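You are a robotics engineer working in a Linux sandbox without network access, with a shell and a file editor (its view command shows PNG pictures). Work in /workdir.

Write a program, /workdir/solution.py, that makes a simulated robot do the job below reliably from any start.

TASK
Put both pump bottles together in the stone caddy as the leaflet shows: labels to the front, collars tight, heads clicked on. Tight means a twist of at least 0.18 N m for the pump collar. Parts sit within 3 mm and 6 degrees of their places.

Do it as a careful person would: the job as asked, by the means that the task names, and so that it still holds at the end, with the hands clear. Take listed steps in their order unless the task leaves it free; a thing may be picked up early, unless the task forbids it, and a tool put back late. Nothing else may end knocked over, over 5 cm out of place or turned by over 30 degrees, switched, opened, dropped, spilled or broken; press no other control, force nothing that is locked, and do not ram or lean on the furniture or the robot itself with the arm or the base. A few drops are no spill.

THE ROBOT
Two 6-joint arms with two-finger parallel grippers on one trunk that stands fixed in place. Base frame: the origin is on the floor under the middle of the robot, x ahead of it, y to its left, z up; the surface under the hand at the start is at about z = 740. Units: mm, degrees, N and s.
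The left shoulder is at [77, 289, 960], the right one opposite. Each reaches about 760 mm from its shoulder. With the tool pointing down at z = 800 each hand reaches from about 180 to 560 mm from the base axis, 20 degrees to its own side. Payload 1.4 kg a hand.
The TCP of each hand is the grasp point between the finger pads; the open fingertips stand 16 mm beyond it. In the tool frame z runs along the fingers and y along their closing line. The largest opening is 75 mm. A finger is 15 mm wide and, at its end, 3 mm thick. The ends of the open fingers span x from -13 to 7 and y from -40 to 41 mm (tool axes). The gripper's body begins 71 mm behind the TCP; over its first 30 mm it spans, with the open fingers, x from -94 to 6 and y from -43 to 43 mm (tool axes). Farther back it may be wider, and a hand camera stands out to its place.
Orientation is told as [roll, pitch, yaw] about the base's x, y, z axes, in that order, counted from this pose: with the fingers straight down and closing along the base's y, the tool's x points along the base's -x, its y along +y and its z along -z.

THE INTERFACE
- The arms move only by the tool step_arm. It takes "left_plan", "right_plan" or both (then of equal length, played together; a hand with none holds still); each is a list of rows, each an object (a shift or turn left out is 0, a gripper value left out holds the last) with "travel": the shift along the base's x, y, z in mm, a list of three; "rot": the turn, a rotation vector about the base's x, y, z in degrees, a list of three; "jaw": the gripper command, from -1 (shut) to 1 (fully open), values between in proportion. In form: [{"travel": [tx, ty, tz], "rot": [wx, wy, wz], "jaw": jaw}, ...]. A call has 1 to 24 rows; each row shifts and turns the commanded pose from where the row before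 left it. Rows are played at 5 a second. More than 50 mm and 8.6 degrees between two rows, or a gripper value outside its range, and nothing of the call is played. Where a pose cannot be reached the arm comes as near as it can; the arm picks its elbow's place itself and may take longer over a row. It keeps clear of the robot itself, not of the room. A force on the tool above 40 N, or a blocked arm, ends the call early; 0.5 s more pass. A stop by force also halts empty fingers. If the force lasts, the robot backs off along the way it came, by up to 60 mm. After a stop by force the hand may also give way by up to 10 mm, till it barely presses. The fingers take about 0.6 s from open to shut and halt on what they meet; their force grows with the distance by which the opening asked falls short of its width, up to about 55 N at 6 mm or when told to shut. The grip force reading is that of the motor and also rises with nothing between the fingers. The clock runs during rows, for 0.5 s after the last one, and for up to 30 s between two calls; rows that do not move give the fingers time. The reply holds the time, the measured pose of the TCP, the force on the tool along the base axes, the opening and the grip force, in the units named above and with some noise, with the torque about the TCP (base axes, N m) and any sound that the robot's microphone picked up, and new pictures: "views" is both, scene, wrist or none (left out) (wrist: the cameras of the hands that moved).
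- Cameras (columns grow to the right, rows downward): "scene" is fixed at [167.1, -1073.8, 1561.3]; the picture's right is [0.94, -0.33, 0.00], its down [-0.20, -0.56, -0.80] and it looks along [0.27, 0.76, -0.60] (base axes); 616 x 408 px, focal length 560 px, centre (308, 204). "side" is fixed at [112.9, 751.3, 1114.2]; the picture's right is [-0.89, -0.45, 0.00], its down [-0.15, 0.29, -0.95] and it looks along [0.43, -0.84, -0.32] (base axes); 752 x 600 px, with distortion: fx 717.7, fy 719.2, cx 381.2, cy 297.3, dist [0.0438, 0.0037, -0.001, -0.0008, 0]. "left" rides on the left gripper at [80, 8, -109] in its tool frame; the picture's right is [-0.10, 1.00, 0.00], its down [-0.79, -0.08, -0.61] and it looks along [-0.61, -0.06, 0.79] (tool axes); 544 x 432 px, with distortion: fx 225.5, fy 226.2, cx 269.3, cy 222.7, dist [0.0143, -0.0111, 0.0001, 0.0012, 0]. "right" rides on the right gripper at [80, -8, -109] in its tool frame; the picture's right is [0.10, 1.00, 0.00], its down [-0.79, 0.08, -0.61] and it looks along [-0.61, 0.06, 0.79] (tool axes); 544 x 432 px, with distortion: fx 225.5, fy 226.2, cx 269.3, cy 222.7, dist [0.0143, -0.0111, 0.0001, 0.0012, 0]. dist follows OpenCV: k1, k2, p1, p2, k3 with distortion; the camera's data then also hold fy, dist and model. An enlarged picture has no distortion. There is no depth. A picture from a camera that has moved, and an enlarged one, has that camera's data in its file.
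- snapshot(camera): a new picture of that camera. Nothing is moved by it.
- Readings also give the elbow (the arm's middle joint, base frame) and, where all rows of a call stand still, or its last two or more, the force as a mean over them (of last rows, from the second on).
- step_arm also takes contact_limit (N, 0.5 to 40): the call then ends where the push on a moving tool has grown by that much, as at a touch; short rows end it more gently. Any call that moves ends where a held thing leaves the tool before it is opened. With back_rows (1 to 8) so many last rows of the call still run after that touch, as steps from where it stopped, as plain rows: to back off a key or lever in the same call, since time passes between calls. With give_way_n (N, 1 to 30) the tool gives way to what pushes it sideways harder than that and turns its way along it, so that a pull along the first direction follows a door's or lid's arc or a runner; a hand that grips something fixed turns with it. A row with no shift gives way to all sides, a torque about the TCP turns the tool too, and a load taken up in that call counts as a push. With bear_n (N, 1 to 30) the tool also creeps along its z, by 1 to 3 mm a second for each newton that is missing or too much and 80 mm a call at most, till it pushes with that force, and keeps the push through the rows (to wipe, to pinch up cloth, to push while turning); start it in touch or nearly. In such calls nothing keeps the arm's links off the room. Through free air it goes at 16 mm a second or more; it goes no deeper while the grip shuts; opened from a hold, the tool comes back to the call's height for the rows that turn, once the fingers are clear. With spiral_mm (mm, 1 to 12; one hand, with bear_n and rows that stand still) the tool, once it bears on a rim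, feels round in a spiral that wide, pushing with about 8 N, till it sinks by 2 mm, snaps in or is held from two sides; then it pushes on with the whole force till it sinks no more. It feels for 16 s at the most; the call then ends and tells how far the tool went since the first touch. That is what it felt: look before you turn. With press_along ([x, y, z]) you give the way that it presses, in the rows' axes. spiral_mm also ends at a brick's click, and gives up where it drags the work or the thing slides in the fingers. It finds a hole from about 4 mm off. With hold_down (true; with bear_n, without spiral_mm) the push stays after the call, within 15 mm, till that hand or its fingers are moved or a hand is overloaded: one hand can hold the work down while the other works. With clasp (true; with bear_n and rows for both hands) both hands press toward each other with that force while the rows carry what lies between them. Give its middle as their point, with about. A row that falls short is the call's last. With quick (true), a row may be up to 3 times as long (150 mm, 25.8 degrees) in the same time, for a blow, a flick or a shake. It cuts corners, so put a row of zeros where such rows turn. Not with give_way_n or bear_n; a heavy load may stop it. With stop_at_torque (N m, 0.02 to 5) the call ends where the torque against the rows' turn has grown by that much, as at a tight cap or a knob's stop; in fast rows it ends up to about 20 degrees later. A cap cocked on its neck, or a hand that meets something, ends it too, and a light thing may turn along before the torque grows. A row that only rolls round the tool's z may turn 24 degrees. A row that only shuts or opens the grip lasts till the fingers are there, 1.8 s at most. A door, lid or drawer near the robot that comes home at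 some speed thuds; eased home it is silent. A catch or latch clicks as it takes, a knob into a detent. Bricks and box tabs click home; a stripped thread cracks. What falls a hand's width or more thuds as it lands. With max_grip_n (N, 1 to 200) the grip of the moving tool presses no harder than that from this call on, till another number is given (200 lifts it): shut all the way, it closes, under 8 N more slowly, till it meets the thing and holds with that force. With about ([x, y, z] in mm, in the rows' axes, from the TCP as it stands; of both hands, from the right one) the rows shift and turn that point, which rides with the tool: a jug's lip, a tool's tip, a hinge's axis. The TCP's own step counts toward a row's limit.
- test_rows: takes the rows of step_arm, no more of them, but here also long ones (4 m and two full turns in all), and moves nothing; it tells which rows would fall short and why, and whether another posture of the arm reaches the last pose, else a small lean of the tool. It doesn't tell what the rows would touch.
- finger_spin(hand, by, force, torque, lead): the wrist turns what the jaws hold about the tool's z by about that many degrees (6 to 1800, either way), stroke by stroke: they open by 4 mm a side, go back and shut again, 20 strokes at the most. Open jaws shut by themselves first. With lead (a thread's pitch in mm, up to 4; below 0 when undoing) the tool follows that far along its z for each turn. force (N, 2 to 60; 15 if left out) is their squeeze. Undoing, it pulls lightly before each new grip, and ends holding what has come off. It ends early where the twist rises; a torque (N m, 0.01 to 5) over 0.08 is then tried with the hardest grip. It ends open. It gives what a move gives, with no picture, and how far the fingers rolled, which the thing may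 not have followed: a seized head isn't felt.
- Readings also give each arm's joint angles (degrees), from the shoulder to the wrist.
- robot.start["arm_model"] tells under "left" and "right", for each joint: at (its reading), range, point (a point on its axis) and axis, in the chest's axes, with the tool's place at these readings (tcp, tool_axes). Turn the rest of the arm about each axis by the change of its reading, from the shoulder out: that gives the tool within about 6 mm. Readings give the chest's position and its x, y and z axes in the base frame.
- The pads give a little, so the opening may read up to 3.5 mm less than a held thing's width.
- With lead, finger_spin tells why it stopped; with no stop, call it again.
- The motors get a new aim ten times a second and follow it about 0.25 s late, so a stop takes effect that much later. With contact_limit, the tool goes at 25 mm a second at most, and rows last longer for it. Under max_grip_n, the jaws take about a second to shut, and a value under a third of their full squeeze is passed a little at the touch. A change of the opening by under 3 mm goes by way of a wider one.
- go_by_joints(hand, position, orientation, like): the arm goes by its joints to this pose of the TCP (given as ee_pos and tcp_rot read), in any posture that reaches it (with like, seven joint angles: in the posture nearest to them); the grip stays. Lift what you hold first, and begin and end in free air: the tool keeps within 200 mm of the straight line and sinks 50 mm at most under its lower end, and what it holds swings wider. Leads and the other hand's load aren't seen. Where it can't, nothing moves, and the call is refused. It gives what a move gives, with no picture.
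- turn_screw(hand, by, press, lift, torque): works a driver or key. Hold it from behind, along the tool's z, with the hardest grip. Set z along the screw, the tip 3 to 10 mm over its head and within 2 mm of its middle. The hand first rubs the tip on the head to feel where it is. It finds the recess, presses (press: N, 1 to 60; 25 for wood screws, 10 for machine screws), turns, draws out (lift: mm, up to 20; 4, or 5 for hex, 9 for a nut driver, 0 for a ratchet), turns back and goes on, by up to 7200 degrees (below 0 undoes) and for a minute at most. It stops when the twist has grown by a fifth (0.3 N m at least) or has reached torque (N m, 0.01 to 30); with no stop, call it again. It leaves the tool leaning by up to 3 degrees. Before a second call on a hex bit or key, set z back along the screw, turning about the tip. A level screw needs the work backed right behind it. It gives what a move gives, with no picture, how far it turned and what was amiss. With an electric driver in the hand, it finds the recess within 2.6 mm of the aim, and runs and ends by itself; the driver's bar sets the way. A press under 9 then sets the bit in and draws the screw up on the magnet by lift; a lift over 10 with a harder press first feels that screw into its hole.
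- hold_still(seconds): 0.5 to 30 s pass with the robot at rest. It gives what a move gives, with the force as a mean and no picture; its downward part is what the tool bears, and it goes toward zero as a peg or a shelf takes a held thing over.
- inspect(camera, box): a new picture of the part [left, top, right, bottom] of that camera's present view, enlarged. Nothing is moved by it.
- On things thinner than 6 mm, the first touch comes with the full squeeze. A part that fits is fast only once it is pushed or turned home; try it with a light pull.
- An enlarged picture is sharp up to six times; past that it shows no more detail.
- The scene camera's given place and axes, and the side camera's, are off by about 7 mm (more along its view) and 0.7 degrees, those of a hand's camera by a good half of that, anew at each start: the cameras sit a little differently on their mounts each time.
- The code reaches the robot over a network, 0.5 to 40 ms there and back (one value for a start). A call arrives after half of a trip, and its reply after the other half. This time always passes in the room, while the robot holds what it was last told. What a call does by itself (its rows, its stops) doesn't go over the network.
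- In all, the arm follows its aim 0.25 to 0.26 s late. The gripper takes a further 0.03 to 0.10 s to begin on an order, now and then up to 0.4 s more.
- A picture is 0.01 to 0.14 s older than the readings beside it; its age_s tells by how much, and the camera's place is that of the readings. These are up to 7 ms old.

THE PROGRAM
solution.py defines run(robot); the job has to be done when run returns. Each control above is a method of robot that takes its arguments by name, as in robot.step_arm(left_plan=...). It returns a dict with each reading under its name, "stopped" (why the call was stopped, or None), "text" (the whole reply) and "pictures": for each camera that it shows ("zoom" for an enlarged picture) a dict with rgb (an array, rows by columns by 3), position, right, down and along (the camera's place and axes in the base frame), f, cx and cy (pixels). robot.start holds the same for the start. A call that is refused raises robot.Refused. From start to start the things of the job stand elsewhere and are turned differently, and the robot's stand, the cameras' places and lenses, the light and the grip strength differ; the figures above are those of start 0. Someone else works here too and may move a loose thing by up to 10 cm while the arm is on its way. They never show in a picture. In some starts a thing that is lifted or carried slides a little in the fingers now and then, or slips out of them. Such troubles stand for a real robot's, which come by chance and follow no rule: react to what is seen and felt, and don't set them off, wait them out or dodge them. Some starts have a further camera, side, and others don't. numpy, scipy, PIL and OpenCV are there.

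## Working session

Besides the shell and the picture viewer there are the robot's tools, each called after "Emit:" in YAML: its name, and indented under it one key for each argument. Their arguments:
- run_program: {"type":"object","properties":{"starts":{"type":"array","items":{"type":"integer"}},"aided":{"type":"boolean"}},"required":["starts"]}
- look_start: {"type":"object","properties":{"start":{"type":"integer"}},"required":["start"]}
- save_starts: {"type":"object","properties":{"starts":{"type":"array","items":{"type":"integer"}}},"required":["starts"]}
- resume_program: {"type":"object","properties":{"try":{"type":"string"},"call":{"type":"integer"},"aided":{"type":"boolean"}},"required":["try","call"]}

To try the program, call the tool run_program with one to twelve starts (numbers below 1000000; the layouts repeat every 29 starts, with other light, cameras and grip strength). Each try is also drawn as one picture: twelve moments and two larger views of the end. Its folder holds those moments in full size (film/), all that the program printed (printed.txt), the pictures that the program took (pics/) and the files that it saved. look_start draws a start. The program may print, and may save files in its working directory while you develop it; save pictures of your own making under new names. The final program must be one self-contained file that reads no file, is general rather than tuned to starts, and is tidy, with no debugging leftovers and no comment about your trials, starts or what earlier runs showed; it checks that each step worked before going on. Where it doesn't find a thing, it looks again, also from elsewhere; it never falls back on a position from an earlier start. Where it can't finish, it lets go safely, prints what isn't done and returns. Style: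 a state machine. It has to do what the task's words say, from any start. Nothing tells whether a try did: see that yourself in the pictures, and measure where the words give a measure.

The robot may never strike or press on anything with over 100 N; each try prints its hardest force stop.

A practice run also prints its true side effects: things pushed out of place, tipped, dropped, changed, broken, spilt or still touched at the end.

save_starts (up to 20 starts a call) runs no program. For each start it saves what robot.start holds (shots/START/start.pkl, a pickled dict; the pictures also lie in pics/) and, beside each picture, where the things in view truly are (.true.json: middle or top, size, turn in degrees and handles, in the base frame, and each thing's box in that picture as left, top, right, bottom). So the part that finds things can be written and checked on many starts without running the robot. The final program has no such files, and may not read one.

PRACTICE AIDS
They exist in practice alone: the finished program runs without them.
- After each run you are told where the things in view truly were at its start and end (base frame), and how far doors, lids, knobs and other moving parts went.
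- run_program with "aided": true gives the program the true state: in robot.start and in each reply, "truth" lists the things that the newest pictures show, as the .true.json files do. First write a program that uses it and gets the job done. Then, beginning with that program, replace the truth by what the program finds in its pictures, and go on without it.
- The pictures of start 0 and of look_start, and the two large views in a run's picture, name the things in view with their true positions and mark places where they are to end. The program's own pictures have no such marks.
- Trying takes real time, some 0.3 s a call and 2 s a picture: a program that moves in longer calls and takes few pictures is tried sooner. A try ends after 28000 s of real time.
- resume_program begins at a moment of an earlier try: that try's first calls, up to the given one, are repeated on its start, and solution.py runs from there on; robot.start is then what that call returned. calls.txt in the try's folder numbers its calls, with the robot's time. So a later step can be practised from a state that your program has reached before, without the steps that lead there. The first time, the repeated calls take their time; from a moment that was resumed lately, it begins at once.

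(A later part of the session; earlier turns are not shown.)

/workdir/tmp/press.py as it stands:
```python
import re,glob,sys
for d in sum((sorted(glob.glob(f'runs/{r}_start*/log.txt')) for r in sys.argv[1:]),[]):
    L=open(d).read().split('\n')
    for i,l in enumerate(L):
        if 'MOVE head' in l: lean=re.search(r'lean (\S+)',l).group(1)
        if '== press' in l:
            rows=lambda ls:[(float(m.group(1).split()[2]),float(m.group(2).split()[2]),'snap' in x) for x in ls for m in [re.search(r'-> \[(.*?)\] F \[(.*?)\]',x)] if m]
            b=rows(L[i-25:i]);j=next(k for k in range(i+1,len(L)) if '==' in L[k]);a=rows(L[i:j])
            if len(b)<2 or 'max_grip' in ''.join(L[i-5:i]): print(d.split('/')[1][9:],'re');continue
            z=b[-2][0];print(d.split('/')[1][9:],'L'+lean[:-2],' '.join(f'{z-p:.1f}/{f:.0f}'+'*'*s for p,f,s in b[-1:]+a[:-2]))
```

Emit:
run_program:
  starts: [35,37,38,41,42,43,44,45,46,47,48,50]

```text
start 35: the program ran to its end; ended at 801 s after 651 calls; force stops 0; side effects: none; picture: runs/031_start35/film.png
truly, at the start (base frame, mm): stone caddy middle [490.0, -134.0, 756.0], turned -170.0 degrees; hand wash bottle middle [502.0, 54.0, 794.0], turned 103.0 degrees; pump barrel middle [791.0, -299.0, 752.0], turned 52.0 degrees; pump spring middle [519.0, -447.0, 753.0], turned -13.0 degrees; pump piston middle [414.0, -443.0, 764.0], turned -76.0 degrees; dish soap bottle middle [733.0, 151.0, 794.0], turned -107.0 degrees; pump barrel middle [417.0, -517.0, 751.0], turned 29.0 degrees; pump spring middle [404.0, 8.0, 753.0], turned 42.0 degrees; pump piston middle [655.0, -102.0, 764.0], turned 11.0 degrees; pump collar middle [431.0, 62.0, 755.0], turned 14.0 degrees; pump head middle [590.0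, 248.0, 752.0], turned -66.0 degrees; pump collar middle [522.0, 160.0, 755.0], turned -95.0 degrees; pump head middle [385.0, 243.0, 752.0], turned -106.0 degrees; pump stand middle [622.0, -315.0, 778.0], turned -90.0 degrees
truly, at the end (base frame, mm): stone caddy middle [490.0, -134.0, 756.0], turned -170.0 degrees; hand wash bottle middle [541.0, -125.0, 802.0], turned -171.0 degrees; pump barrel middle [541.0, -125.0, 815.0], turned 40.0 degrees; pump spring middle [540.0, -125.0, 843.0], turned 104.0 degrees; pump piston middle [541.0, -125.0, 880.0], turned 35.0 degrees; dish soap bottle middle [439.0, -143.0, 802.0], turned -172.0 degrees; pump barrel middle [439.0, -143.0, 815.0], turned 59.0 degrees; pump spring middle [439.0, -142.0, 843.0], turned 133.0 degrees; pump piston middle [439.0, -143.0, 880.0], turned -90.0 degrees; pump collar middle [541.0, -125.0, 858.0], turned 34.0 degrees; pump head middle [539.0, -115.0, 906.0], turned -171.0 degrees; pump collar middle [439.0, -143.0, 858.0], turned 131.0 degrees; pump head middle [437.0, -133.0, 906.0], turned -169.0 degrees; pump stand middle [620.0, -316.0, 778.0], turned -90.0 degrees
Both pump bottles are put together.

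start 37: the program ran to its end; ended at 704 s after 560 calls; force stops 0; side effects: none; picture: runs/031_start37/film.png
truly, at the start (base frame, mm): stone caddy middle [466.0, -25.0, 756.0], turned 172.0 degrees; hand wash bottle middle [521.0, 123.0, 794.0], turned -59.0 degrees; pump barrel middle [443.0, -374.0, 751.0], turned 57.0 degrees; pump spring middle [451.0, -182.0, 753.0], turned 83.0 degrees; pump piston middle [575.0, -158.0, 764.0], turned 86.0 degrees; dish soap bottle middle [572.0, 242.0, 794.0], turned -110.0 degrees; pump barrel middle [335.0, -335.0, 751.0], turned 152.0 degrees; pump spring middle [507.0, -165.0, 753.0], turned -143.0 degrees; pump piston middle [317.0, -227.0, 764.0], turned -19.0 degrees; pump collar middle [333.0, 92.0, 755.0], turned -64.0 degrees; pump head middle [430.0, 216.0, 752.0], turned 120.0 degrees; pump collar middle [343.0, 170.0, 755.0], turned -59.0 degrees; pump head middle [344.0, 331.0, 752.0], turned -123.0 degrees; pump stand middle [572.0, -265.0, 778.0], turned -90.0 degrees
truly, at the end (base frame, mm): stone caddy middle [466.0, -25.0, 756.0], turned 172.0 degrees; hand wash bottle middle [518.0, -32.0, 802.0], turned 171.0 degrees; pump barrel middle [415.0, -18.0, 815.0], turned -178.0 degrees; pump spring middle [416.0, -17.0, 843.0], turned 90.0 degrees; pump piston middle [415.0, -18.0, 880.0], turned 68.0 degrees; dish soap bottle middle [415.0, -18.0, 802.0], turned 171.0 degrees; pump barrel middle [518.0, -32.0, 815.0], turned 177.0 degrees; pump spring middle [518.0, -32.0, 843.0], turned -60.0 degrees; pump piston middle [518.0, -32.0, 880.0], turned 39.0 degrees; pump collar middle [415.0, -18.0, 858.0], turned -35.0 degrees; pump head middle [519.0, -22.0, 906.0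], turned 172.0 degrees; pump collar middle [518.0, -32.0, 858.0], turned -111.0 degrees; pump head middle [416.0, -7.0, 906.0], turned 172.0 degrees; pump stand middle [572.0, -265.0, 778.0], turned -90.0 degrees
Both pump bottles are put together.

start 38: the program ran to its end; ended at 713 s after 570 calls; force stops 0; side effects: none; picture: runs/031_start38/film.png
truly, at the start (base frame, mm): stone caddy middle [514.0, -137.0, 756.0], turned -94.0 degrees; hand wash bottle middle [650.0, 68.0, 794.0], turned -49.0 degrees; pump barrel middle [505.0, -426.0, 752.0], turned -121.0 degrees; pump spring middle [363.0, -125.0, 753.0], turned 5.0 degrees; pump piston middle [628.0, -188.0, 764.0], turned -141.0 degrees; dish soap bottle middle [555.0, 156.0, 794.0], turned -70.0 degrees; pump barrel middle [369.0, -391.0, 751.0], turned 18.0 degrees; pump spring middle [599.0, -109.0, 753.0], turned -177.0 degrees; pump piston middle [412.0, -158.0, 764.0], turned -42.0 degrees; pump collar middle [401.0, 7.0, 755.0], turned -54.0 degrees; pump head middle [474.0, 189.0, 752.0], turned -157.0 degrees; pump collar middle [440.0, 105.0, 755.0], turned -50.0 degrees; pump head middle [579.0, 287.0, 752.0], turned -84.0 degrees; pump stand middle [622.0, -365.0, 778.0], turned -90.0 degrees
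truly, at the end (base frame, mm): stone caddy middle [514.0, -137.0, 756.0], turned -94.0 degrees; hand wash bottle middle [517.0, -85.0, 802.0], turned -94.0 degrees; pump barrel middle [510.0, -189.0, 815.0], turned 180.0 degrees; pump spring middle [517.0, -84.0, 843.0], turned 2.0 degrees; pump piston middle [511.0, -189.0, 880.0], turned 128.0 degrees; dish soap bottle middle [511.0, -189.0, 802.0], turned -94.0 degrees; pump barrel middle [517.0, -85.0, 815.0], turned 58.0 degrees; pump spring middle [510.0, -190.0, 843.0], turned -162.0 degrees; pump piston middle [517.0, -85.0, 880.0], turned -154.0 degrees; pump collar middle [517.0, -85.0, 858.0], turned -38.0 degrees; pump head middle [500.0, -188.0, 905.0], turned -94.0 degrees; pump collar middle [511.0, -189.0, 858.0], turned -148.0 degrees; pump head middle [506.0, -85.0, 906.0], turned -93.0 degrees
Both pump bottles are put together.

start 41: the program ran to its end; ended at 689 s after 553 calls; force stops 0; side effects: none; picture: runs/031_start41/film.png
truly, at the start (base frame, mm): stone caddy middle [488.0, -163.0, 756.0], turned -89.0 degrees; hand wash bottle middle [627.0, -37.0, 794.0], turned -96.0 degrees; pump barrel middle [377.0, -396.0, 752.0], turned -176.0 degrees; pump spring middle [325.0, -591.0, 753.0], turned 92.0 degrees; pump piston middle [363.0, -237.0, 764.0], turned -159.0 degrees; dish soap bottle middle [649.0, 114.0, 794.0], turned -93.0 degrees; pump barrel middle [643.0, -251.0, 752.0], turned -85.0 degrees; pump spring middle [483.0, -303.0, 753.0], turned 56.0 degrees; pump piston middle [649.0, -308.0, 764.0], turned 20.0 degrees; pump collar middle [336.0, -65.0, 755.0], turned 40.0 degrees; pump head middle [451.0, 28.0, 752.0], turned -124.0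 degrees; pump collar middle [336.0, 46.0, 755.0], turned -55.0 degrees; pump head middle [427.0, 198.0, 752.0], turned -117.0 degrees; pump stand middle [572.0, -415.0, 778.0], turned -90.0 degrees
truly, at the end (base frame, mm): stone caddy middle [488.0, -163.0, 756.0], turned -89.0 degrees; hand wash bottle middle [487.0, -111.0, 802.0], turned -90.0 degrees; pump barrel middle [490.0, -215.0, 815.0], turned 26.0 degrees; pump spring middle [490.0, -216.0, 843.0], turned 35.0 degrees; pump piston middle [490.0, -214.0, 880.0], turned -161.0 degrees; dish soap bottle middle [490.0, -215.0, 802.0], turned -90.0 degrees; pump barrel middle [487.0, -111.0, 815.0], turned 54.0 degrees; pump spring middle [488.0, -110.0, 843.0], turned 141.0 degrees; pump piston middle [488.0, -111.0, 880.0], turned -22.0 degrees; pump collar middle [490.0, -215.0, 858.0], turned -54.0 degrees; pump head middle [479.0, -215.0, 906.0], turned -89.0 degrees; pump collar middle [487.0, -111.0, 858.0], turned -87.0 degrees; pump head middle [477.0, -111.0, 906.0], turned -87.0 degrees; pump stand middle [572.0, -415.0, 778.0], turned -90.0 degrees
Both pump bottles are put together.

start 42: the program ran to its end; ended at 678 s after 541 calls; force stops 0; side effects: none; picture: runs/031_start42/film.png
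truly, at the start (base frame, mm): stone caddy middle [388.0, 32.0, 756.0], turned 155.0 degrees; hand wash bottle middle [433.0, 211.0, 794.0], turned -94.0 degrees; pump barrel middle [526.0, 226.0, 752.0], turned 47.0 degrees; pump spring middle [443.0, -144.0, 753.0], turned -78.0 degrees; pump piston middle [424.0, -313.0, 764.0], turned -139.0 degrees; dish soap bottle middle [585.0, 320.0, 794.0], turned -135.0 degrees; pump barrel middle [380.0, -218.0, 752.0], turned -94.0 degrees; pump spring middle [459.0, -96.0, 753.0], turned -84.0 degrees; pump piston middle [316.0, -98.0, 764.0], turned -3.0 degrees; pump collar middle [344.0, 164.0, 755.0], turned -76.0 degrees; pump head middle [431.0, 295.0, 752.0], turned 32.0 degrees; pump collar middle [327.0, 270.0, 755.0], turned -62.0 degrees; pump head middle [383.0, 376.0, 752.0], turned -115.0 degrees; pump stand middle [522.0, -215.0, 778.0], turned -90.0 degrees
truly, at the end (base frame, mm): stone caddy middle [388.0, 32.0, 756.0], turned 155.0 degrees; hand wash bottle middle [436.0, 10.0, 802.0], turned 154.0 degrees; pump barrel middle [436.0, 10.0, 815.0], turned -37.0 degrees; pump spring middle [341.0, 53.0, 843.0], turned -21.0 degrees; pump piston middle [341.0, 53.0, 880.0], turned -103.0 degrees; dish soap bottle middle [341.0, 53.0, 802.0], turned 154.0 degrees; pump barrel middle [341.0, 53.0, 815.0], turned 80.0 degrees; pump spring middle [436.0, 10.0, 843.0], turned -41.0 degrees; pump piston middle [436.0, 10.0, 880.0], turned -81.0 degrees; pump collar middle [341.0, 53.0, 858.0], turned 148.0 degrees; pump head middle [345.0, 62.0, 906.0], turned 155.0 degrees; pump collar middle [436.0, 10.0, 858.0], turned -139.0 degrees; pump head middle [440.0, 19.0, 906.0], turned 156.0 degrees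; pump stand middle [522.0, -215.0, 778.0], turned -90.0 degrees
Both pump bottles are put together.

start 43: the program ran to its end; ended at 754 s after 597 calls; force stops 0; side effects: none; picture: runs/031_start43/film.png
truly, at the start (base frame, mm): stone caddy middle [534.0, -132.0, 756.0], turned 121.0 degrees; hand wash bottle middle [451.0, 47.0, 794.0], turned -61.0 degrees; pump barrel middle [473.0, -348.0, 751.0], turned -165.0 degrees; pump spring middle [477.0, -495.0, 753.0], turned 44.0 degrees; pump piston middle [314.0, -168.0, 764.0], turned 25.0 degrees; dish soap bottle middle [616.0, 57.0, 794.0], turned -145.0 degrees; pump barrel middle [383.0, -461.0, 751.0], turned -91.0 degrees; pump spring middle [390.0, -358.0, 753.0], turned 35.0 degrees; pump piston middle [430.0, -558.0, 764.0], turned 106.0 degrees; pump collar middle [361.0, -79.0, 755.0], turned -119.0 degrees; pump head middle [467.0, 167.0, 752.0], turned -33.0 degrees; pump collar middle [350.0, 137.0, 755.0], turned -86.0 degrees; pump head middle [361.0, 241.0, 752.0], turned -69.0 degrees; pump stand middle [572.0, -365.0, 778.0], turned -90.0 degrees
truly, at the end (base frame, mm): stone caddy middle [534.0, -132.0, 756.0], turned 121.0 degrees; hand wash bottle middle [561.0, -177.0, 802.0], turned 119.0 degrees; pump barrel middle [561.0, -176.0, 815.0], turned 133.0 degrees; pump spring middle [507.0, -86.0, 843.0], turned 100.0 degrees; pump piston middle [507.0, -87.0, 880.0], turned 22.0 degrees; dish soap bottle middle [507.0, -87.0, 802.0], turned 119.0 degrees; pump barrel middle [507.0, -87.0, 815.0], turned 43.0 degrees; pump spring middle [561.0, -175.0, 843.0], turned -25.0 degrees; pump piston middle [561.0, -176.0, 880.0], turned -132.0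 degrees; pump collar middle [507.0, -87.0, 858.0], turned -149.0 degrees; pump head middle [516.0, -82.0, 906.0], turned 120.0 degrees; pump collar middle [561.0, -177.0, 858.0], turned -108.0 degrees; pump head middle [570.0, -171.0, 907.0], turned 121.0 degrees; pump stand middle [572.0, -365.0, 778.0], turned -90.0 degrees
Setback in approach: the amber is not between the fingers.
Both pump bottles are put together.

start 44: the program ran to its end; ended at 756 s after 603 calls; force stops 0; side effects: none; picture: runs/031_start44/film.png
truly, at the start (base frame, mm): stone caddy middle [574.0, -157.0, 756.0], turned -80.0 degrees; hand wash bottle middle [789.0, -66.0, 794.0], turned -81.0 degrees; pump barrel middle [770.0, -445.0, 752.0], turned 43.0 degrees; pump spring middle [411.0, -112.0, 753.0], turned -101.0 degrees; pump piston middle [764.0, -292.0, 764.0], turned 1.0 degrees; dish soap bottle middle [590.0, 62.0, 794.0], turned -86.0 degrees; pump barrel middle [481.0, -380.0, 752.0], turned 129.0 degrees; pump spring middle [461.0, -301.0, 753.0], turned -154.0 degrees; pump piston middle [450.0, -534.0, 764.0], turned -153.0 degrees; pump collar middle [455.0, -35.0, 755.0], turned -15.0 degrees; pump head middle [498.0, 114.0, 752.0], turned -106.0 degrees; pump collar middle [498.0, 38.0, 755.0], turned -66.0 degrees; pump head middle [506.0, 203.0, 752.0], turned -105.0 degrees; pump stand middle [672.0, -415.0, 778.0], turned -90.0 degrees
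truly, at the end (base frame, mm): stone caddy middle [574.0, -157.0, 756.0], turned -80.0 degrees; hand wash bottle middle [565.0, -106.0, 802.0], turned -81.0 degrees; pump barrel middle [583.0, -209.0, 815.0], turned 35.0 degrees; pump spring middle [564.0, -106.0, 843.0], turned -158.0 degrees; pump piston middle [565.0, -106.0, 880.0], turned -31.0 degrees; dish soap bottle middle [583.0, -208.0, 802.0], turned -81.0 degrees; pump barrel middle [565.0, -106.0, 815.0], turned 60.0 degrees; pump spring middle [583.0, -209.0, 843.0], turned -66.0 degrees; pump piston middle [584.0, -208.0, 880.0], turned -127.0 degrees; pump collar middle [583.0, -208.0, 858.0], turned -31.0 degrees; pump head middle [573.0, -210.0, 906.0], turned -80.0 degrees; pump collar middle [565.0, -106.0, 858.0], turned -75.0 degrees; pump head middle [555.0, -108.0, 906.0], turned -79.0 degrees
Both pump bottles are put together.

start 45: the program ran to its end; ended at 725 s after 590 calls; force stops 0; side effects: none; picture: runs/031_start45/film.png
truly, at the start (base frame, mm): stone caddy middle [475.0, -58.0, 756.0], turned 171.0 degrees; hand wash bottle middle [533.0, 92.0, 794.0], turned -119.0 degrees; pump barrel middle [664.0, -385.0, 752.0], turned 168.0 degrees; pump spring middle [585.0, -190.0, 753.0], turned 56.0 degrees; pump piston middle [326.0, -370.0, 764.0], turned -49.0 degrees; dish soap bottle middle [511.0, 190.0, 794.0], turned -94.0 degrees; pump barrel middle [533.0, -470.0, 752.0], turned 104.0 degrees; pump spring middle [308.0, -170.0, 753.0], turned 170.0 degrees; pump piston middle [457.0, -416.0, 764.0], turned -117.0 degrees; pump collar middle [413.0, 59.0, 755.0], turned 20.0 degrees; pump head middle [527.0, 261.0, 752.0], turned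 -94.0 degrees; pump collar middle [324.0, 159.0, 755.0], turned -106.0 degrees; pump head middle [488.0, 350.0, 752.0], turned -60.0 degrees; pump stand middle [572.0, -315.0, 778.0], turned -90.0 degrees; leaflet middle [720.0, -18.0, 873.0], turned -91.0 degrees
truly, at the end (base frame, mm): stone caddy middle [475.0, -58.0, 756.0], turned 171.0 degrees; hand wash bottle middle [527.0, -67.0, 802.0], turned 171.0 degrees; pump piston middle [526.0, -67.0, 880.0], turned 10.0 degrees; dish soap bottle middle [423.0, -50.0, 802.0], turned 170.0 degrees; pump piston middle [423.0, -51.0, 880.0], turned -35.0 degrees; pump collar middle [527.0, -67.0, 858.0], turned -45.0 degrees; pump head middle [528.0, -56.0, 906.0], turned 171.0 degrees; pump collar middle [423.0, -50.0, 858.0], turned 154.0 degrees; pump head middle [425.0, -40.0, 906.0], turned 170.0 degrees; pump stand middle [572.0, -315.0, 778.0], turned -90.0 degrees
Setback in approach: the head is not where it was.
Both pump bottles are put together.

start 46: the program ran to its end; ended at 718 s after 581 calls; force stops 0; side effects: none; picture: runs/031_start46/film.png
truly, at the start (base frame, mm): stone caddy middle [470.0, 30.0, 756.0], turned -159.0 degrees; hand wash bottle middle [522.0, 192.0, 794.0], turned 163.0 degrees; pump barrel middle [640.0, 56.0, 752.0], turned -29.0 degrees; pump spring middle [522.0, -109.0, 753.0], turned -113.0 degrees; pump piston middle [441.0, -286.0, 764.0], turned 115.0 degrees; dish soap bottle middle [580.0, 309.0, 794.0], turned -129.0 degrees; pump barrel middle [421.0, -201.0, 752.0], turned 165.0 degrees; pump spring middle [461.0, -109.0, 753.0], turned 169.0 degrees; pump piston middle [629.0, -360.0, 764.0], turned -99.0 degrees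; pump collar middle [358.0, 177.0, 755.0], turned -113.0 degrees; pump head middle [459.0, 301.0, 752.0], turned -102.0 degrees; pump collar middle [388.0, 271.0, 755.0], turned -107.0 degrees; pump head middle [468.0, 384.0, 752.0], turned -65.0 degrees; pump stand middle [572.0, -215.0, 778.0], turned -90.0 degrees
truly, at the end (base frame, mm): stone caddy middle [470.0, 30.0, 756.0], turned -159.0 degrees; hand wash bottle middle [519.0, 48.0, 802.0], turned -160.0 degrees; pump barrel middle [422.0, 11.0, 815.0], turned 57.0 degrees; pump piston middle [519.0, 48.0, 880.0], turned 163.0 degrees; dish soap bottle middle [422.0, 11.0, 802.0], turned -161.0 degrees; pump barrel middle [519.0, 48.0, 815.0], turned 80.0 degrees; pump piston middle [422.0, 11.0, 880.0], turned 22.0 degrees; pump collar middle [519.0, 48.0, 858.0], turned 163.0 degrees; pump head middle [418.0, 21.0, 906.0], turned -159.0 degrees; pump collar middle [422.0, 11.0, 858.0], turned 137.0 degrees; pump head middle [515.0, 58.0, 906.0], turned -160.0 degrees; pump stand middle [572.0, -215.0, 778.0], turned -90.0 degrees
Setback in approach: the collar is not where it was.
Both pump bottles are put together.

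start 47: the program ran to its end; ended at 892 s after 736 calls; force stops 0; side effects: none; picture: runs/031_start47/film.png
truly, at the start (base frame, mm): stone caddy middle [600.0, -12.0, 756.0], turned -94.0 degrees; hand wash bottle middle [760.0, 59.0, 794.0], turned -57.0 degrees; pump barrel middle [544.0, -216.0, 752.0], turned 69.0 degrees; pump spring middle [471.0, -97.0, 753.0], turned 173.0 degrees; pump piston middle [710.0, -97.0, 764.0], turned -151.0 degrees; dish soap bottle middle [663.0, 255.0, 794.0], turned -114.0 degrees; pump barrel middle [554.0, -405.0, 752.0], turned 179.0 degrees; pump spring middle [757.0, -319.0, 753.0], turned 158.0 degrees; pump piston middle [416.0, -138.0, 764.0], turned -106.0 degrees; pump collar middle [436.0, -25.0, 755.0], turned -12.0 degrees; pump head middle [555.0, 262.0, 752.0], turned -110.0 degrees; pump collar middle [494.0, 179.0, 755.0], turned 24.0 degrees; pump head middle [445.0, 314.0, 752.0], turned -59.0 degrees
truly, at the end (base frame, mm): stone caddy middle [600.0, -12.0, 756.0], turned -94.0 degrees; hand wash bottle middle [603.0, 40.0, 802.0], turned -94.0 degrees; pump piston middle [597.0, -64.0, 880.0], turned 143.0 degrees; dish soap bottle middle [597.0, -64.0, 802.0], turned -95.0 degrees; pump piston middle [603.0, 40.0, 880.0], turned -35.0 degrees; pump collar middle [603.0, 40.0, 858.0], turned -49.0 degrees; pump head middle [586.0, -63.0, 906.0], turned -95.0 degrees; pump collar middle [597.0, -64.0, 858.0], turned -35.0 degrees; pump head middle [592.0, 41.0, 906.0], turned -94.0 degrees
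Setback in approach: the spring is not where it was.
Setback in approach: the head is not where it was.
Both pump bottles are put together.

start 48: the program ran to its end; ended at 735 s after 580 calls; force stops 0; side effects: none; picture: runs/031_start48/film.png
truly, at the start (base frame, mm): stone caddy middle [427.0, -218.0, 756.0], turned -101.0 degrees; hand wash bottle middle [537.0, -65.0, 794.0], turned 84.0 degrees; pump barrel middle [599.0, -220.0, 752.0], turned 110.0 degrees; pump spring middle [542.0, -508.0, 753.0], turned 127.0 degrees; pump piston middle [321.0, -433.0, 764.0], turned -21.0 degrees; dish soap bottle middle [460.0, 78.0, 794.0], turned 148.0 degrees; pump barrel middle [411.0, -490.0, 752.0], turned 161.0 degrees; pump spring middle [509.0, -436.0, 753.0], turned 50.0 degrees; pump piston middle [555.0, -582.0, 764.0], turned -175.0 degrees; pump collar middle [380.0, -41.0, 755.0], turned 60.0 degrees; pump head middle [440.0, 169.0, 752.0], turned -102.0 degrees; pump collar middle [353.0, 112.0, 755.0], turned 142.0 degrees; pump head middle [330.0, 254.0, 752.0], turned -89.0 degrees
truly, at the end (base frame, mm): stone caddy middle [427.0, -218.0, 756.0], turned -101.0 degrees; hand wash bottle middle [437.0, -167.0, 802.0], turned -101.0 degrees; pump barrel middle [417.0, -269.0, 815.0], turned 9.0 degrees; pump spring middle [438.0, -167.0, 843.0], turned 150.0 degrees; pump piston middle [437.0, -167.0, 880.0], turned -110.0 degrees; dish soap bottle middle [418.0, -269.0, 802.0], turned -102.0 degrees; pump barrel middle [437.0, -167.0, 815.0], turned 40.0 degrees; pump spring middle [417.0, -270.0, 843.0], turned 102.0 degrees; pump piston middle [418.0, -269.0, 880.0], turned 146.0 degrees; pump collar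 middle [437.0, -167.0, 858.0], turned 76.0 degrees; pump head middle [426.0, -165.0, 906.0], turned -100.0 degrees; pump collar middle [418.0, -269.0, 858.0], turned -8.0 degrees; pump head middle [407.0, -267.0, 906.0], turned -101.0 degrees; pump stand middle [572.0, -365.0, 778.0], turned -90.0 degrees
Both pump bottles are put together.

start 50: the program ran to its end; ended at 731 s after 581 calls; force stops 0; side effects: none; picture: runs/031_start50/film.png
truly, at the start (base frame, mm): stone caddy middle [440.0, -98.0, 756.0], turned -13.0 degrees; hand wash bottle middle [483.0, 143.0, 794.0], turned -23.0 degrees; pump barrel middle [667.0, -86.0, 752.0], turned -140.0 degrees; pump spring middle [384.0, -246.0, 753.0], turned -135.0 degrees; pump piston middle [443.0, -248.0, 764.0], turned -131.0 degrees; dish soap bottle middle [589.0, 122.0, 794.0], turned -133.0 degrees; pump barrel middle [408.0, -379.0, 752.0], turned -167.0 degrees; pump spring middle [338.0, -256.0, 753.0], turned -129.0 degrees; pump piston middle [686.0, -215.0, 764.0], turned -64.0 degrees; pump collar middle [321.0, 45.0, 755.0], turned -75.0 degrees; pump head middle [475.0, 220.0, 752.0], turned -73.0 degrees; pump collar middle [360.0, 167.0, 755.0], turned -92.0 degrees; pump head middle [357.0, 297.0, 752.0], turned -94.0 degrees; pump stand middle [572.0, -315.0, 778.0], turned -90.0 degrees
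truly, at the end (base frame, mm): stone caddy middle [440.0, -98.0, 756.0], turned -13.0 degrees; hand wash bottle middle [390.0, -86.0, 802.0], turned -14.0 degrees; pump barrel middle [390.0, -86.0, 815.0], turned 98.0 degrees; pump spring middle [493.0, -109.0, 843.0], turned -146.0 degrees; pump piston middle [492.0, -110.0, 880.0], turned -109.0 degrees; dish soap bottle middle [491.0, -110.0, 802.0], turned -15.0 degrees; pump barrel middle [491.0, -110.0, 815.0], turned 41.0 degrees; pump spring middle [391.0, -86.0, 843.0], turned -67.0 degrees; pump piston middle [390.0, -86.0, 880.0], turned -95.0 degrees; pump collar middle [491.0, -110.0, 858.0], turned -69.0 degrees; pump head middle [387.0, -96.0, 907.0], turned -14.0 degrees; pump collar middle [390.0, -86.0, 858.0], turned -140.0 degrees; pump head middle [489.0, -120.0, 906.0], turned -14.0 degrees; pump stand middle [572.0, -315.0, 778.0], turned -90.0 degrees
Both pump bottles are put together.
```

View /workdir/runs/031_start47/film.png

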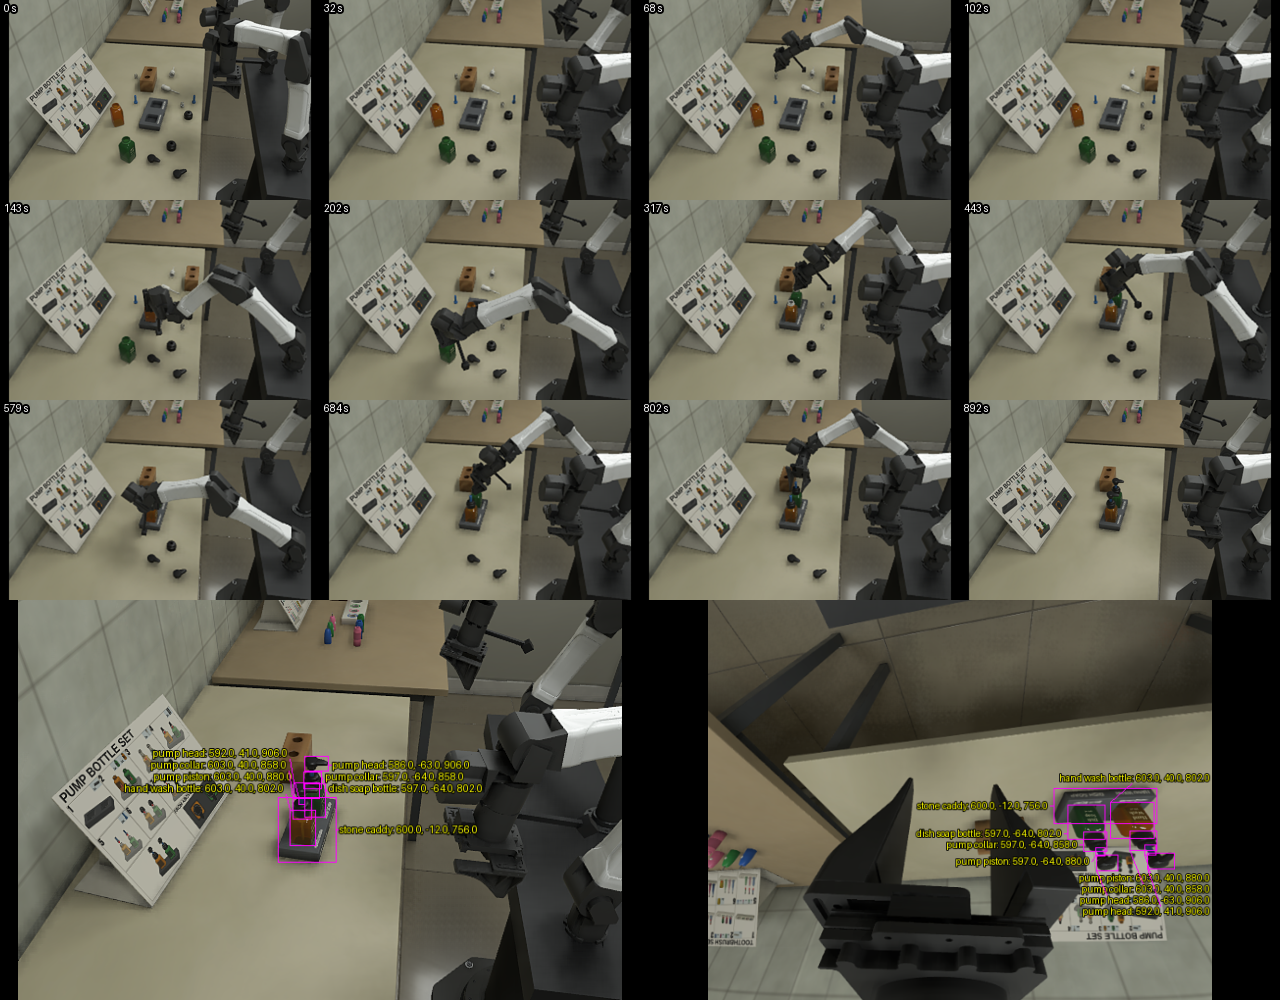

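```bash
cd /workdir; export OMP_NUM_THREADS=1 OPENBLAS_NUM_THREADS=1; python tmp/press.py 031 2>&1 | cut -c1-200 | head -60; ls dev; cat dev/B
```

```text
B
L
R
aid.py
build.py
errs.py
fake.py
layouts.py
ld.py
lg.py
lib.py
lint.py
mon.sh
mont.py
ov.sh
params.json
params.py
shapefit.py
springs.py
state.py
sub.py
t.py
t1.py
top.py
trace.py
truecam.py
truecam2.py
wrap.py
#!/bin/bash
cd /workdir; python dev/build.py dev/wrap.py dev/state.py dev/trace.py "$@"
```

```bash
cd /workdir; grep -H "STOP" runs/0[23]*/log.txt | grep -v torque | cut -c1-220 | head -30; grep -h "Setback" runs/02[6-9]*/printed.txt runs/03*/printed.txt | sort | uniq -c | sort -rn | head -40; cat dev/wrap.py dev/state.py
```

```text
runs/020_start9/log.txt:[78 t582 c1]     right 5 rows [-28.9  -0.  -15.5]  -> [ 396.2 -333.8  757.3] F [-6.1  0.8 22.7] T [-0.06, 0.05, 0.0] gap 1.3 7.4 STOP stopped in row 5 (right hand): the force on the tool passed it
runs/020_start9/log.txt:[79 t584 c1]     right 7 rows [-44.1   4.3 -27.8]  -> [ 396.2 -333.7  757.4] F [-7.2  0.2 22. ] T [0.0, 0.04, 0.03] gap 0.4 3.0 STOP stopped in row 5 (right hand): the force on the tool passed its
runs/020_start9/log.txt:[80 t585 c1]     right 6 rows [-27.4  12.9 -20.5]  -> [ 396.3 -333.4  757.5] F [-6.8  0.6 21.4] T [-0.07, 0.09, -0.06] gap 0.4 2.8 STOP stopped in row 5 (right hand): the force on the tool passed 
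runs/020_start9/log.txt:[81 t587 c1]     right 6 rows [-31.    9.  -20.2]  -> [ 396.2 -333.3  757.5] F [-6.6 -0.7 23.3] T [-0.03, 0.13, -0.01] gap 0.4 2.5 STOP stopped in row 6 (right hand): the force on the tool passed 
runs/020_start9/log.txt:[82 t588 c1]     right 6 rows [-28.6   6.2 -21.8]  -> [ 396.1 -333.4  757.4] F [-3.6 -1.8 20.5] T [-0.07, 0.07, 0.03] gap 0.4 2.1 STOP stopped in row 5 (right hand): the force on the tool passed i
runs/020_start9/log.txt:[83 t589 c1]     right 3 rows [ -7.8  -2.6 -12.2]  -> [ 396.5 -333.7  757.6] F [-5.6 -0.6 21.6] T [-0.02, 0.12, -0.01] gap 0.3 2.3 STOP stopped in row 3 (right hand): the force on the tool passed 
runs/020_start9/log.txt:[84 t590 c1]     right 3 rows [ -0.7   3.5 -10.5]  -> [ 396.8 -333.5  757.7] F [-5.6 -0.1 20.5] T [-0.11, 0.1, 0.0] gap 0.3 1.6 STOP stopped in row 3 (right hand): the force on the tool passed its
runs/020_start9/log.txt:[86 t593 c1]     right 3 rows [-3.4 -8.4 -3.7]  -> [ 396.9 -333.4  757.6] F [-7.2 -1.1 21.3] T [-0.05, 0.08, 0.04] gap 0.3 1.6 STOP stopped in row 2 (right hand): the force on the tool passed its 
runs/020_start9/log.txt:[87 t594 c1]     right 6 rows [-32.9   8.2 -22.2]  -> [ 396.7 -333.5  757.5] F [-7.6 -0.4 22.8] T [-0.07, 0.11, 0.03] gap 0.3 2.1 STOP stopped in row 5 (right hand): the force on the tool passed i
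runs/020_start9/log.txt:[89 t596 c1]     right 4 rows [ 3.2 -1.7  0.9]  -> [ 396.6 -333.4  757.6] F [-6.9 -0.5 20.3] T [-0.07, 0.13, -0.02] gap 0.3 1.7 STOP stopped in row 4 (right hand): the force on the tool passed its
runs/020_start9/log.txt:[90 t598 c1]     right 4 rows [-18.1   9.4 -17.5]  -> [ 396.6 -333.2  757.5] F [-7.1  0.6 20. ] T [-0.03, 0.1, -0.02] gap 0.3 1.2 STOP stopped in row 4 (right hand): the force on the tool passed i
runs/020_start9/log.txt:[92 t600 c1]     right 5 rows [-22.6  -1.6 -14.2]  -> [ 397.  -333.3  757.7] F [-7.2 -0.1 19.7] T [-0.08, 0.06, -0.02] gap 0.2 1.8 STOP stopped in row 3 (right hand): the force on the tool passed 
runs/020_start9/log.txt:[93 t602 c1]     right 9 rows [-62.5   8.2 -32.7]  -> [ 396.6 -333.3  757.5] F [-5.4 -0.1 22. ] T [-0.04, 0.12, 0.02] gap 0.2 1.4 STOP stopped in row 5 (right hand): the force on the tool passed i
runs/020_start9/log.txt:[94 t603 c1]     right 4 rows [-2.7  1.3 -7.5]  -> [ 397.1 -333.2  757.8] F [-6.9  0.3 19.2] T [-0.08, 0.04, -0.01] gap 0.2 1.6 STOP stopped in row 4 (right hand): the force on the tool passed its
runs/020_start9/log.txt:[96 t605 c1]     right 5 rows [-24.4  13.  -12.3]  -> [ 396.8 -333.7  757.7] F [-7.4  0.6 21.5] T [-0.08, 0.11, 0.02] gap 0.2 0.7 STOP stopped in row 3 (right hand): the force on the tool passed i
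runs/020_start9/log.txt:[97 t606 c1]     right 2 rows [-1.3 -1.6 -7.7]  -> [ 397.  -333.8  757.8] F [-5.6  1.4 19.3] T [-0.02, 0.12, 0.01] gap 0.2 0.8 STOP stopped in row 2 (right hand): the force on the tool passed its 
runs/020_start9/log.txt:[98 t608 c1]     right 4 rows [-10.   -3.3 -12.3]  -> [ 397.  -333.7  757.7] F [-7.7 -0.5 20. ] T [-0.03, 0.1, 0.0] gap 0.2 1.0 STOP stopped in row 4 (right hand): the force on the tool passed its
runs/020_start9/log.txt:[99 t609 c1]     right 6 rows [-24.6  -0.9 -21.3]  -> [ 396.9 -333.6  757.7] F [-6.3  0.3 22. ] T [-0.05, 0.13, 0.02] gap 0.2 0.5 STOP stopped in row 5 (right hand): the force on the tool passed i
runs/020_start9/log.txt:[100 t610 c1]     right 4 rows [-19.6   5.1 -15.7]  -> [ 396.8 -333.5  757.5] F [-7.5  1.3 22.9] T [-0.04, 0.09, -0.02] gap 0.2 1.2 STOP stopped in row 4 (right hand): the force on the tool passed
runs/020_start9/log.txt:[101 t612 c1]     right 6 rows [-33.9  11.  -22. ]  -> [ 396.5 -333.4  757.5] F [-7.5  0.2 22.4] T [-0.02, 0.15, -0.02] gap 0.2 0.6 STOP stopped in row 5 (right hand): the force on the tool passed
runs/020_start9/log.txt:[102 t613 c1]     right 4 rows [ -9.1  -4.2 -15.7]  -> [ 396.9 -333.5  757.7] F [-6.5  0.1 20.4] T [0.0, 0.1, 0.01] gap 0.2 0.9 STOP stopped in row 4 (right hand): the force on the tool passed its
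runs/020_start9/log.txt:[103 t615 c1]     right 8 rows [-51.5   8.3 -29.8]  -> [ 396.7 -333.5  757.5] F [-6.4  0.9 23.1] T [0.0, 0.08, 0.06] gap 0.2 1.2 STOP stopped in row 5 (right hand): the force on the tool passed it
runs/020_start9/log.txt:[104 t616 c1]     right 5 rows [-27.3  12.1 -19. ]  -> [ 396.6 -333.3  757.4] F [-6.8  0.1 23.8] T [-0.03, 0.17, -0.01] gap 0.2 0.2 STOP stopped in row 5 (right hand): the force on the tool passed
runs/020_start9/log.txt:[105 t617 c1]     right 5 rows [-27.6  -6.3 -22.2]  -> [ 396.6 -334.1  757.7] F [-6.9 -0.2 21.6] T [-0.01, 0.11, 0.03] gap 0.2 0.5 STOP stopped in row 4 (right hand): the force on the tool passed 
runs/020_start9/log.txt:[106 t619 c1]     right 5 rows [-16.2  -4.4 -16.1]  -> [ 396.9 -333.5  757.7] F [-6.5 -1.4 21. ] T [0.01, 0.16, 0.03] gap 0.1 0.1 STOP stopped in row 5 (right hand): the force on the tool passed i
runs/020_start9/log.txt:[107 t620 c1]     right 5 rows [-16.   -2.6 -15.4]  -> [ 397.  -333.9  757.8] F [-5.3  0.3 19.6] T [0.0, 0.11, -0.03] gap 0.1 0.1 STOP stopped in row 5 (right hand): the force on the tool passed i
runs/020_start9/log.txt:[108 t622 c1]     right 6 rows [-36.1   8.1 -23. ]  -> [ 396.8 -333.5  757.5] F [-5.9 -0.8 22. ] T [-0.05, 0.07, 0.03] gap 0.1 0.0 STOP stopped in row 5 (right hand): the force on the tool passed 
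runs/020_start9/log.txt:[109 t624 c1]     right 11 rows [-81.1  10.6 -36.1]  -> [ 396.5 -333.7  757.4] F [-6.5 -0.9 24.1] T [-0.03, 0.1, 0.02] gap 0.1 0.0 STOP stopped in row 7 (right hand): the force on the tool passed 
runs/020_start9/log.txt:[110 t625 c1]     right 3 rows [ -5.2  -4.4 -10.7]  -> [ 397.  -333.7  757.8] F [-5.1 -0.1 20.1] T [0.01, 0.16, 0.03] gap 0.1 0.1 STOP stopped in row 3 (right hand): the force on the tool passed i
runs/020_start9/log.txt:[111 t626 c1]     right 7 rows [-39.5  -4.4 -27.2]  -> [ 396.8 -333.8  757.5] F [-5.7 -0.9 21.7] T [-0.05, 0.11, -0.02] gap 0.1 0.0 STOP stopped in row 5 (right hand): the force on the tool passed
     20 Setback in tighten: the right hand was held back.
      9 Setback in approach: the spring is not where it was.
      6 Setback in approach: the collar is not where it was.
      2 Setback in approach: the right hand was held back.
      2 Setback in approach: the piston is not where it was.
      2 Setback in approach: the head is not where it was.
      1 Setback in tighten: the collar is not seen where it should be.
      1 Setback in insert: the left arm does not reach.
      1 Setback in insert: the green does not go in.
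      1 Setback in insert: the caddy is not seen where it should be.
      1 Setback in confirm: the head is not seen in its place.
      1 Setback in carry: the right arm was stopped: stopped in row 8 (right hand): the held thing left the tool; the commanded pose is now the measured one.
      1 Setback in approach: the green is not where it was.
      1 Setback in approach: the amber is not between the fingers.
import os as _os, time as _time, pickle as _pickle
np.set_printoptions(precision=1,suppress=True,linewidth=220)
class DEV:
    f=None;n=0;calls=0;truth={};t=0;pics=True;raw=False
def log(*a):
    if DEV.f is None: DEV.f=open('log.txt','w');_os.makedirs('ov',exist_ok=True)
    print(f'[{DEV.calls} t{DEV.t:.0f} c{_time.process_time():.0f}]',*[round(float(x),2) if isinstance(x,(float,np.floating)) else x for x in a],file=DEV.f,flush=True)
KIND={'stone caddy':'caddy','hand wash bottle':'amber','dish soap bottle':'green','pump barrel':'barrel','pump spring':'spring','pump piston':'piston','pump collar':'collar','pump head':'head','pump stand':'stand'}
class Spy:
    def __init__(s,robot): s._r=robot;s.start=robot.start;s.Refused=robot.Refused;DEV.truth=robot.start.get('truth') or []
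    def __getattr__(s,name):
        def call(**kw):
            r=getattr(s._r,name)(**kw);DEV.calls+=1;DEV.t=r.get('time',DEV.t);DEV.last=r
            if r.get('pictures'): DEV.truth=r.get('truth') or []
            if name=='step_arm':
                h='left' if 'left_plan' in kw else 'right';rows=kw[h+'_plan']
                extra=[l for l in r['text'].splitlines() if not l.startswith(('left_','right_','time','chest'))]
                log('   ',h,len(rows),'rows',np.sum([x.get('travel',[0,0,0]) for x in rows],0),{k:v for k,v in kw.items() if 'plan' not in k} or '','->',np.array(r[h+'_ee_pos']),'F',np.array(r[h+'_contact_force']),'T',r[h+'_ft_torque'],'gap',r[h+'_finger_gap'],r[h+'_grasp_force'],'STOP '+str(r['stopped']) if r['stopped'] else '',' | '.join(extra)[:400])
            return r
        return call
def true_of(thing):
    c=[t for t in DEV.truth if KIND.get(t['name'])==thing.kind]
    return min(c,key=lambda t:norm(t['centre']-thing.middle)) if c else None
def centre_of(thing):
    p=apply(thing.pose,thing.shape.points);return thing.middle
def tell(thing):
    t=true_of(thing);T=thing.pose
    return f"{thing.kind} at {thing.middle} tilt {angle(T[:3,2],UP):.1f} yaw {heading(T[:3,0]):.1f}"+(f" TRUE d={thing.middle-t['centre']} tilt {t.get('tilt')} yaw {t['yaw']}" if t else '')
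def overlay(picture,fit,label,coil=False):
    im=(fit.picture.smooth.clip(0,255).astype(np.uint8) if coil else picture.rgb)[...,::-1].copy()
    t=fit.trace;found=getattr(fit,'found',None)
    if found is None or len(found)!=len(t.pixels): found=np.zeros(len(t.pixels),bool)
    for x,o,f in zip(t.pixels,t.outer,found): cv2.circle(im,tuple(int(v) for v in np.round(x)),1,((0,255,0) if o else (255,255,0)) if f else ((0,0,255) if o else (255,0,255)),-1)
    cv2.putText(im,label,(3,18),0,.6,(0,255,255),2);return im
_fit=Eyes.fit
def _devfit(self,picture,frame,shape,hidden):
    fit=_fit(self,picture,frame,shape,hidden);DEV.n+=1;kind=getattr(frame,'kind','fingers')
    label=f'{DEV.n} {picture.camera.name} {kind} m{fit.match:.2f} s{fit.share:.2f} x{fit.surprise:.0f}'
    if DEV.pics: log('  fit',label,'step',fit.step,f'scale {fit.scale:.1f}');cv2.imwrite(f'ov/{DEV.n:03d}.jpg',overlay(picture,fit,label),[1,88])
    ab=fit.absorb
    def absorb():
        ab()
        if kind!='fingers': log('      ',tell(frame))
    fit.absorb=absorb
    return fit
Eyes.fit=_devfit
def _names():
    g=globals();d={k:v for k,v in g.items() if isinstance(v,type) and v.__module__==Belief.__module__}
    d.update({'shape:'+k:v for k,v in SHAPES.items()});return d
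def dump_state(obj,path):
    ids={id(v):k for k,v in _names().items()}
    class P(_pickle.Pickler):
        def persistent_id(s,o):
            if isinstance(o,Spy): return 'robot'
            if isinstance(o,dict) and 'pictures' in o: return 'reply'
            return ids.get(id(o))
    P(open(path,'wb')).dump(obj)
def load_state(path,robot=None):
    d=_names();d['robot']=robot;d['reply']=robot and robot.start
    class U(_pickle.Unpickler):
        def persistent_load(s,k): return d[k]
    return U(open(path,'rb')).load()
def resume(path,robot):
    job=load_state('/workdir/runs/'+path,Spy(robot))
    if 'left_ee_pos' in robot.start:
        for a in job.scene.arms: a.follow(a.reading(robot.start));a.aim=a.joints;a.gap=robot.start[a.name+'_finger_gap']
    return job
def truths(*words):
    return ' '.join(f"{t['name'].split()[-1]} {[int(v) for v in t['centre']]} z{[int(v) for v in t.get('foot_top_z',[])]} y{t['yaw']:.0f} t{t.get('tilt')};" for t in DEV.last.get('truth',[]) if any(w in t['name'] for w in words) and (t['centre'][2]>780 or 'caddy' in t['name']))
```

```bash
cd /workdir; cat dev/trace.py; cat dev/L dev/R; cat tmp/press.py; df -h /workdir | tail -1; du -sh runs
```

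```text
def _traced(name):
    f=getattr(Job,name)
    def g(self,*a):
        if name!='take_stock': log('==',name)
        if name in('choose','insert','tighten','recover','press','grasp'): _os.makedirs('st',exist_ok=True);dump_state(self,f'st/{DEV.calls}_{name}.pkl')
        try: r=f(self,*a)
        except Exception as e: log('SETBACK',name,str(e)[:200]);raise
        if r and r.__name__ in('approach',) or name=='carry' and r.__name__=='carry':
            m=self.move
            if m.goal is not None: log('MOVE',m.thing.kind,self.side,m.arm.name,'hold',HOLDS[m.thing.kind].index(m.hold),'cost',m.cost,'final',m.final,'lean',angle(m.grip[:3,2],-UP)*np.sign(-m.grip[2,0]),'from',m.thing.middle.round(),'to',m.goal[:2,3].round(),'pick',m.arm.joints_for(m.thing.pose@m.grip).round())
        if name in('confirm','tighten'): t=self.stacks[self.side][-1];log('SEAT',t.kind,unscrew(t.local),'tilt',angle(t.local[:3,2],UP),t in self.fast)
        if name in('survey','search','recover') and not self.views: log('KNOWN',dict(self.scene.missing()),*[f'{t.kind[:3]}{t.middle[:2].astype(int)}t{t.trust}'+('?' if len(t.fronts)>1 else '') for t in self.scene.known() if not t.parent])
        return r
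    g.__name__=name;setattr(Job,name,g)
for _n in 'begin take_stock peer survey search choose approach grasp carry set_down insert press confirm tighten recover review finish'.split(): _traced(_n)
_guesses=Finder.guesses
def _g(self,picture,wide,tone,blob,*a):
    r=_guesses(self,picture,wide,tone,blob,*a);log('  blob',wide.camera.name,tone,wide.on_level(np.argwhere(blob).mean(0)[::-1],750)[:2].round(),blob.sum(),[(x.kind,int(x.value),int(angle(x.placed[:3,2],UP))) for x in r]);return r
Finder.guesses=_g
_sight=Eyes.sight
def _s(self,picture,thing):
    r=_sight(self,picture,thing)
    if r and thing.kind in BOTTLES and thing.parent in self.scene.pockets.values():
        v=Finder.letters(self,picture,thing)
        if v==v: log('  LETTERS',thing.kind,picture.camera.name,v)
    return r
Eyes.sight=_s
def run(robot):
    import traceback
    job=Job(Spy(robot))
    try: job.run()
    except Exception: log(traceback.format_exc());print(traceback.format_exc()[-300:])
#!/bin/bash
# L run_start [regex] : compact log
sed -E 's/(left|right) joints allow a turn about the tool.s z of: \[[^]]*\]//; s/stops so far: [0-9]+, the hardest at [0-9]+ N//; s/ +/ /g' /workdir/runs/$1/log.txt | grep -E "${2:-.}" | cut -c1-${W:-210}
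#!/bin/bash
# R run_start from to [regex]
W=${W:-200} /workdir/dev/L $1 "${4:-.}" | awk -v a=$2 -v b=$3 '{n=substr($1,2)+0; if (n>=a && n<=b) print}'
import re,glob,sys
for d in sum((sorted(glob.glob(f'runs/{r}_start*/log.txt')) for r in sys.argv[1:]),[]):
    L=open(d).read().split('\n')
    for i,l in enumerate(L):
        if 'MOVE head' in l: lean=re.search(r'lean (\S+)',l).group(1)
        if '== press' in l:
            rows=lambda ls:[(float(m.group(1).split()[2]),float(m.group(2).split()[2]),'snap' in x) for x in ls for m in [re.search(r'-> \[(.*?)\] F \[(.*?)\]',x)] if m]
            b=rows(L[i-25:i]);j=next(k for k in range(i+1,len(L)) if '==' in L[k]);a=rows(L[i:j])
            if len(b)<2 or 'max_grip' in ''.join(L[i-5:i]): print(d.split('/')[1][9:],'re');continue
            z=b[-2][0];print(d.split('/')[1][9:],'L'+lean[:-2],' '.join(f'{z-p:.1f}/{f:.0f}'+'*'*s for p,f,s in b[-1:]+a[:-2]))
/dev/vda        252G   13G   69G  16% /
12G	runs
```

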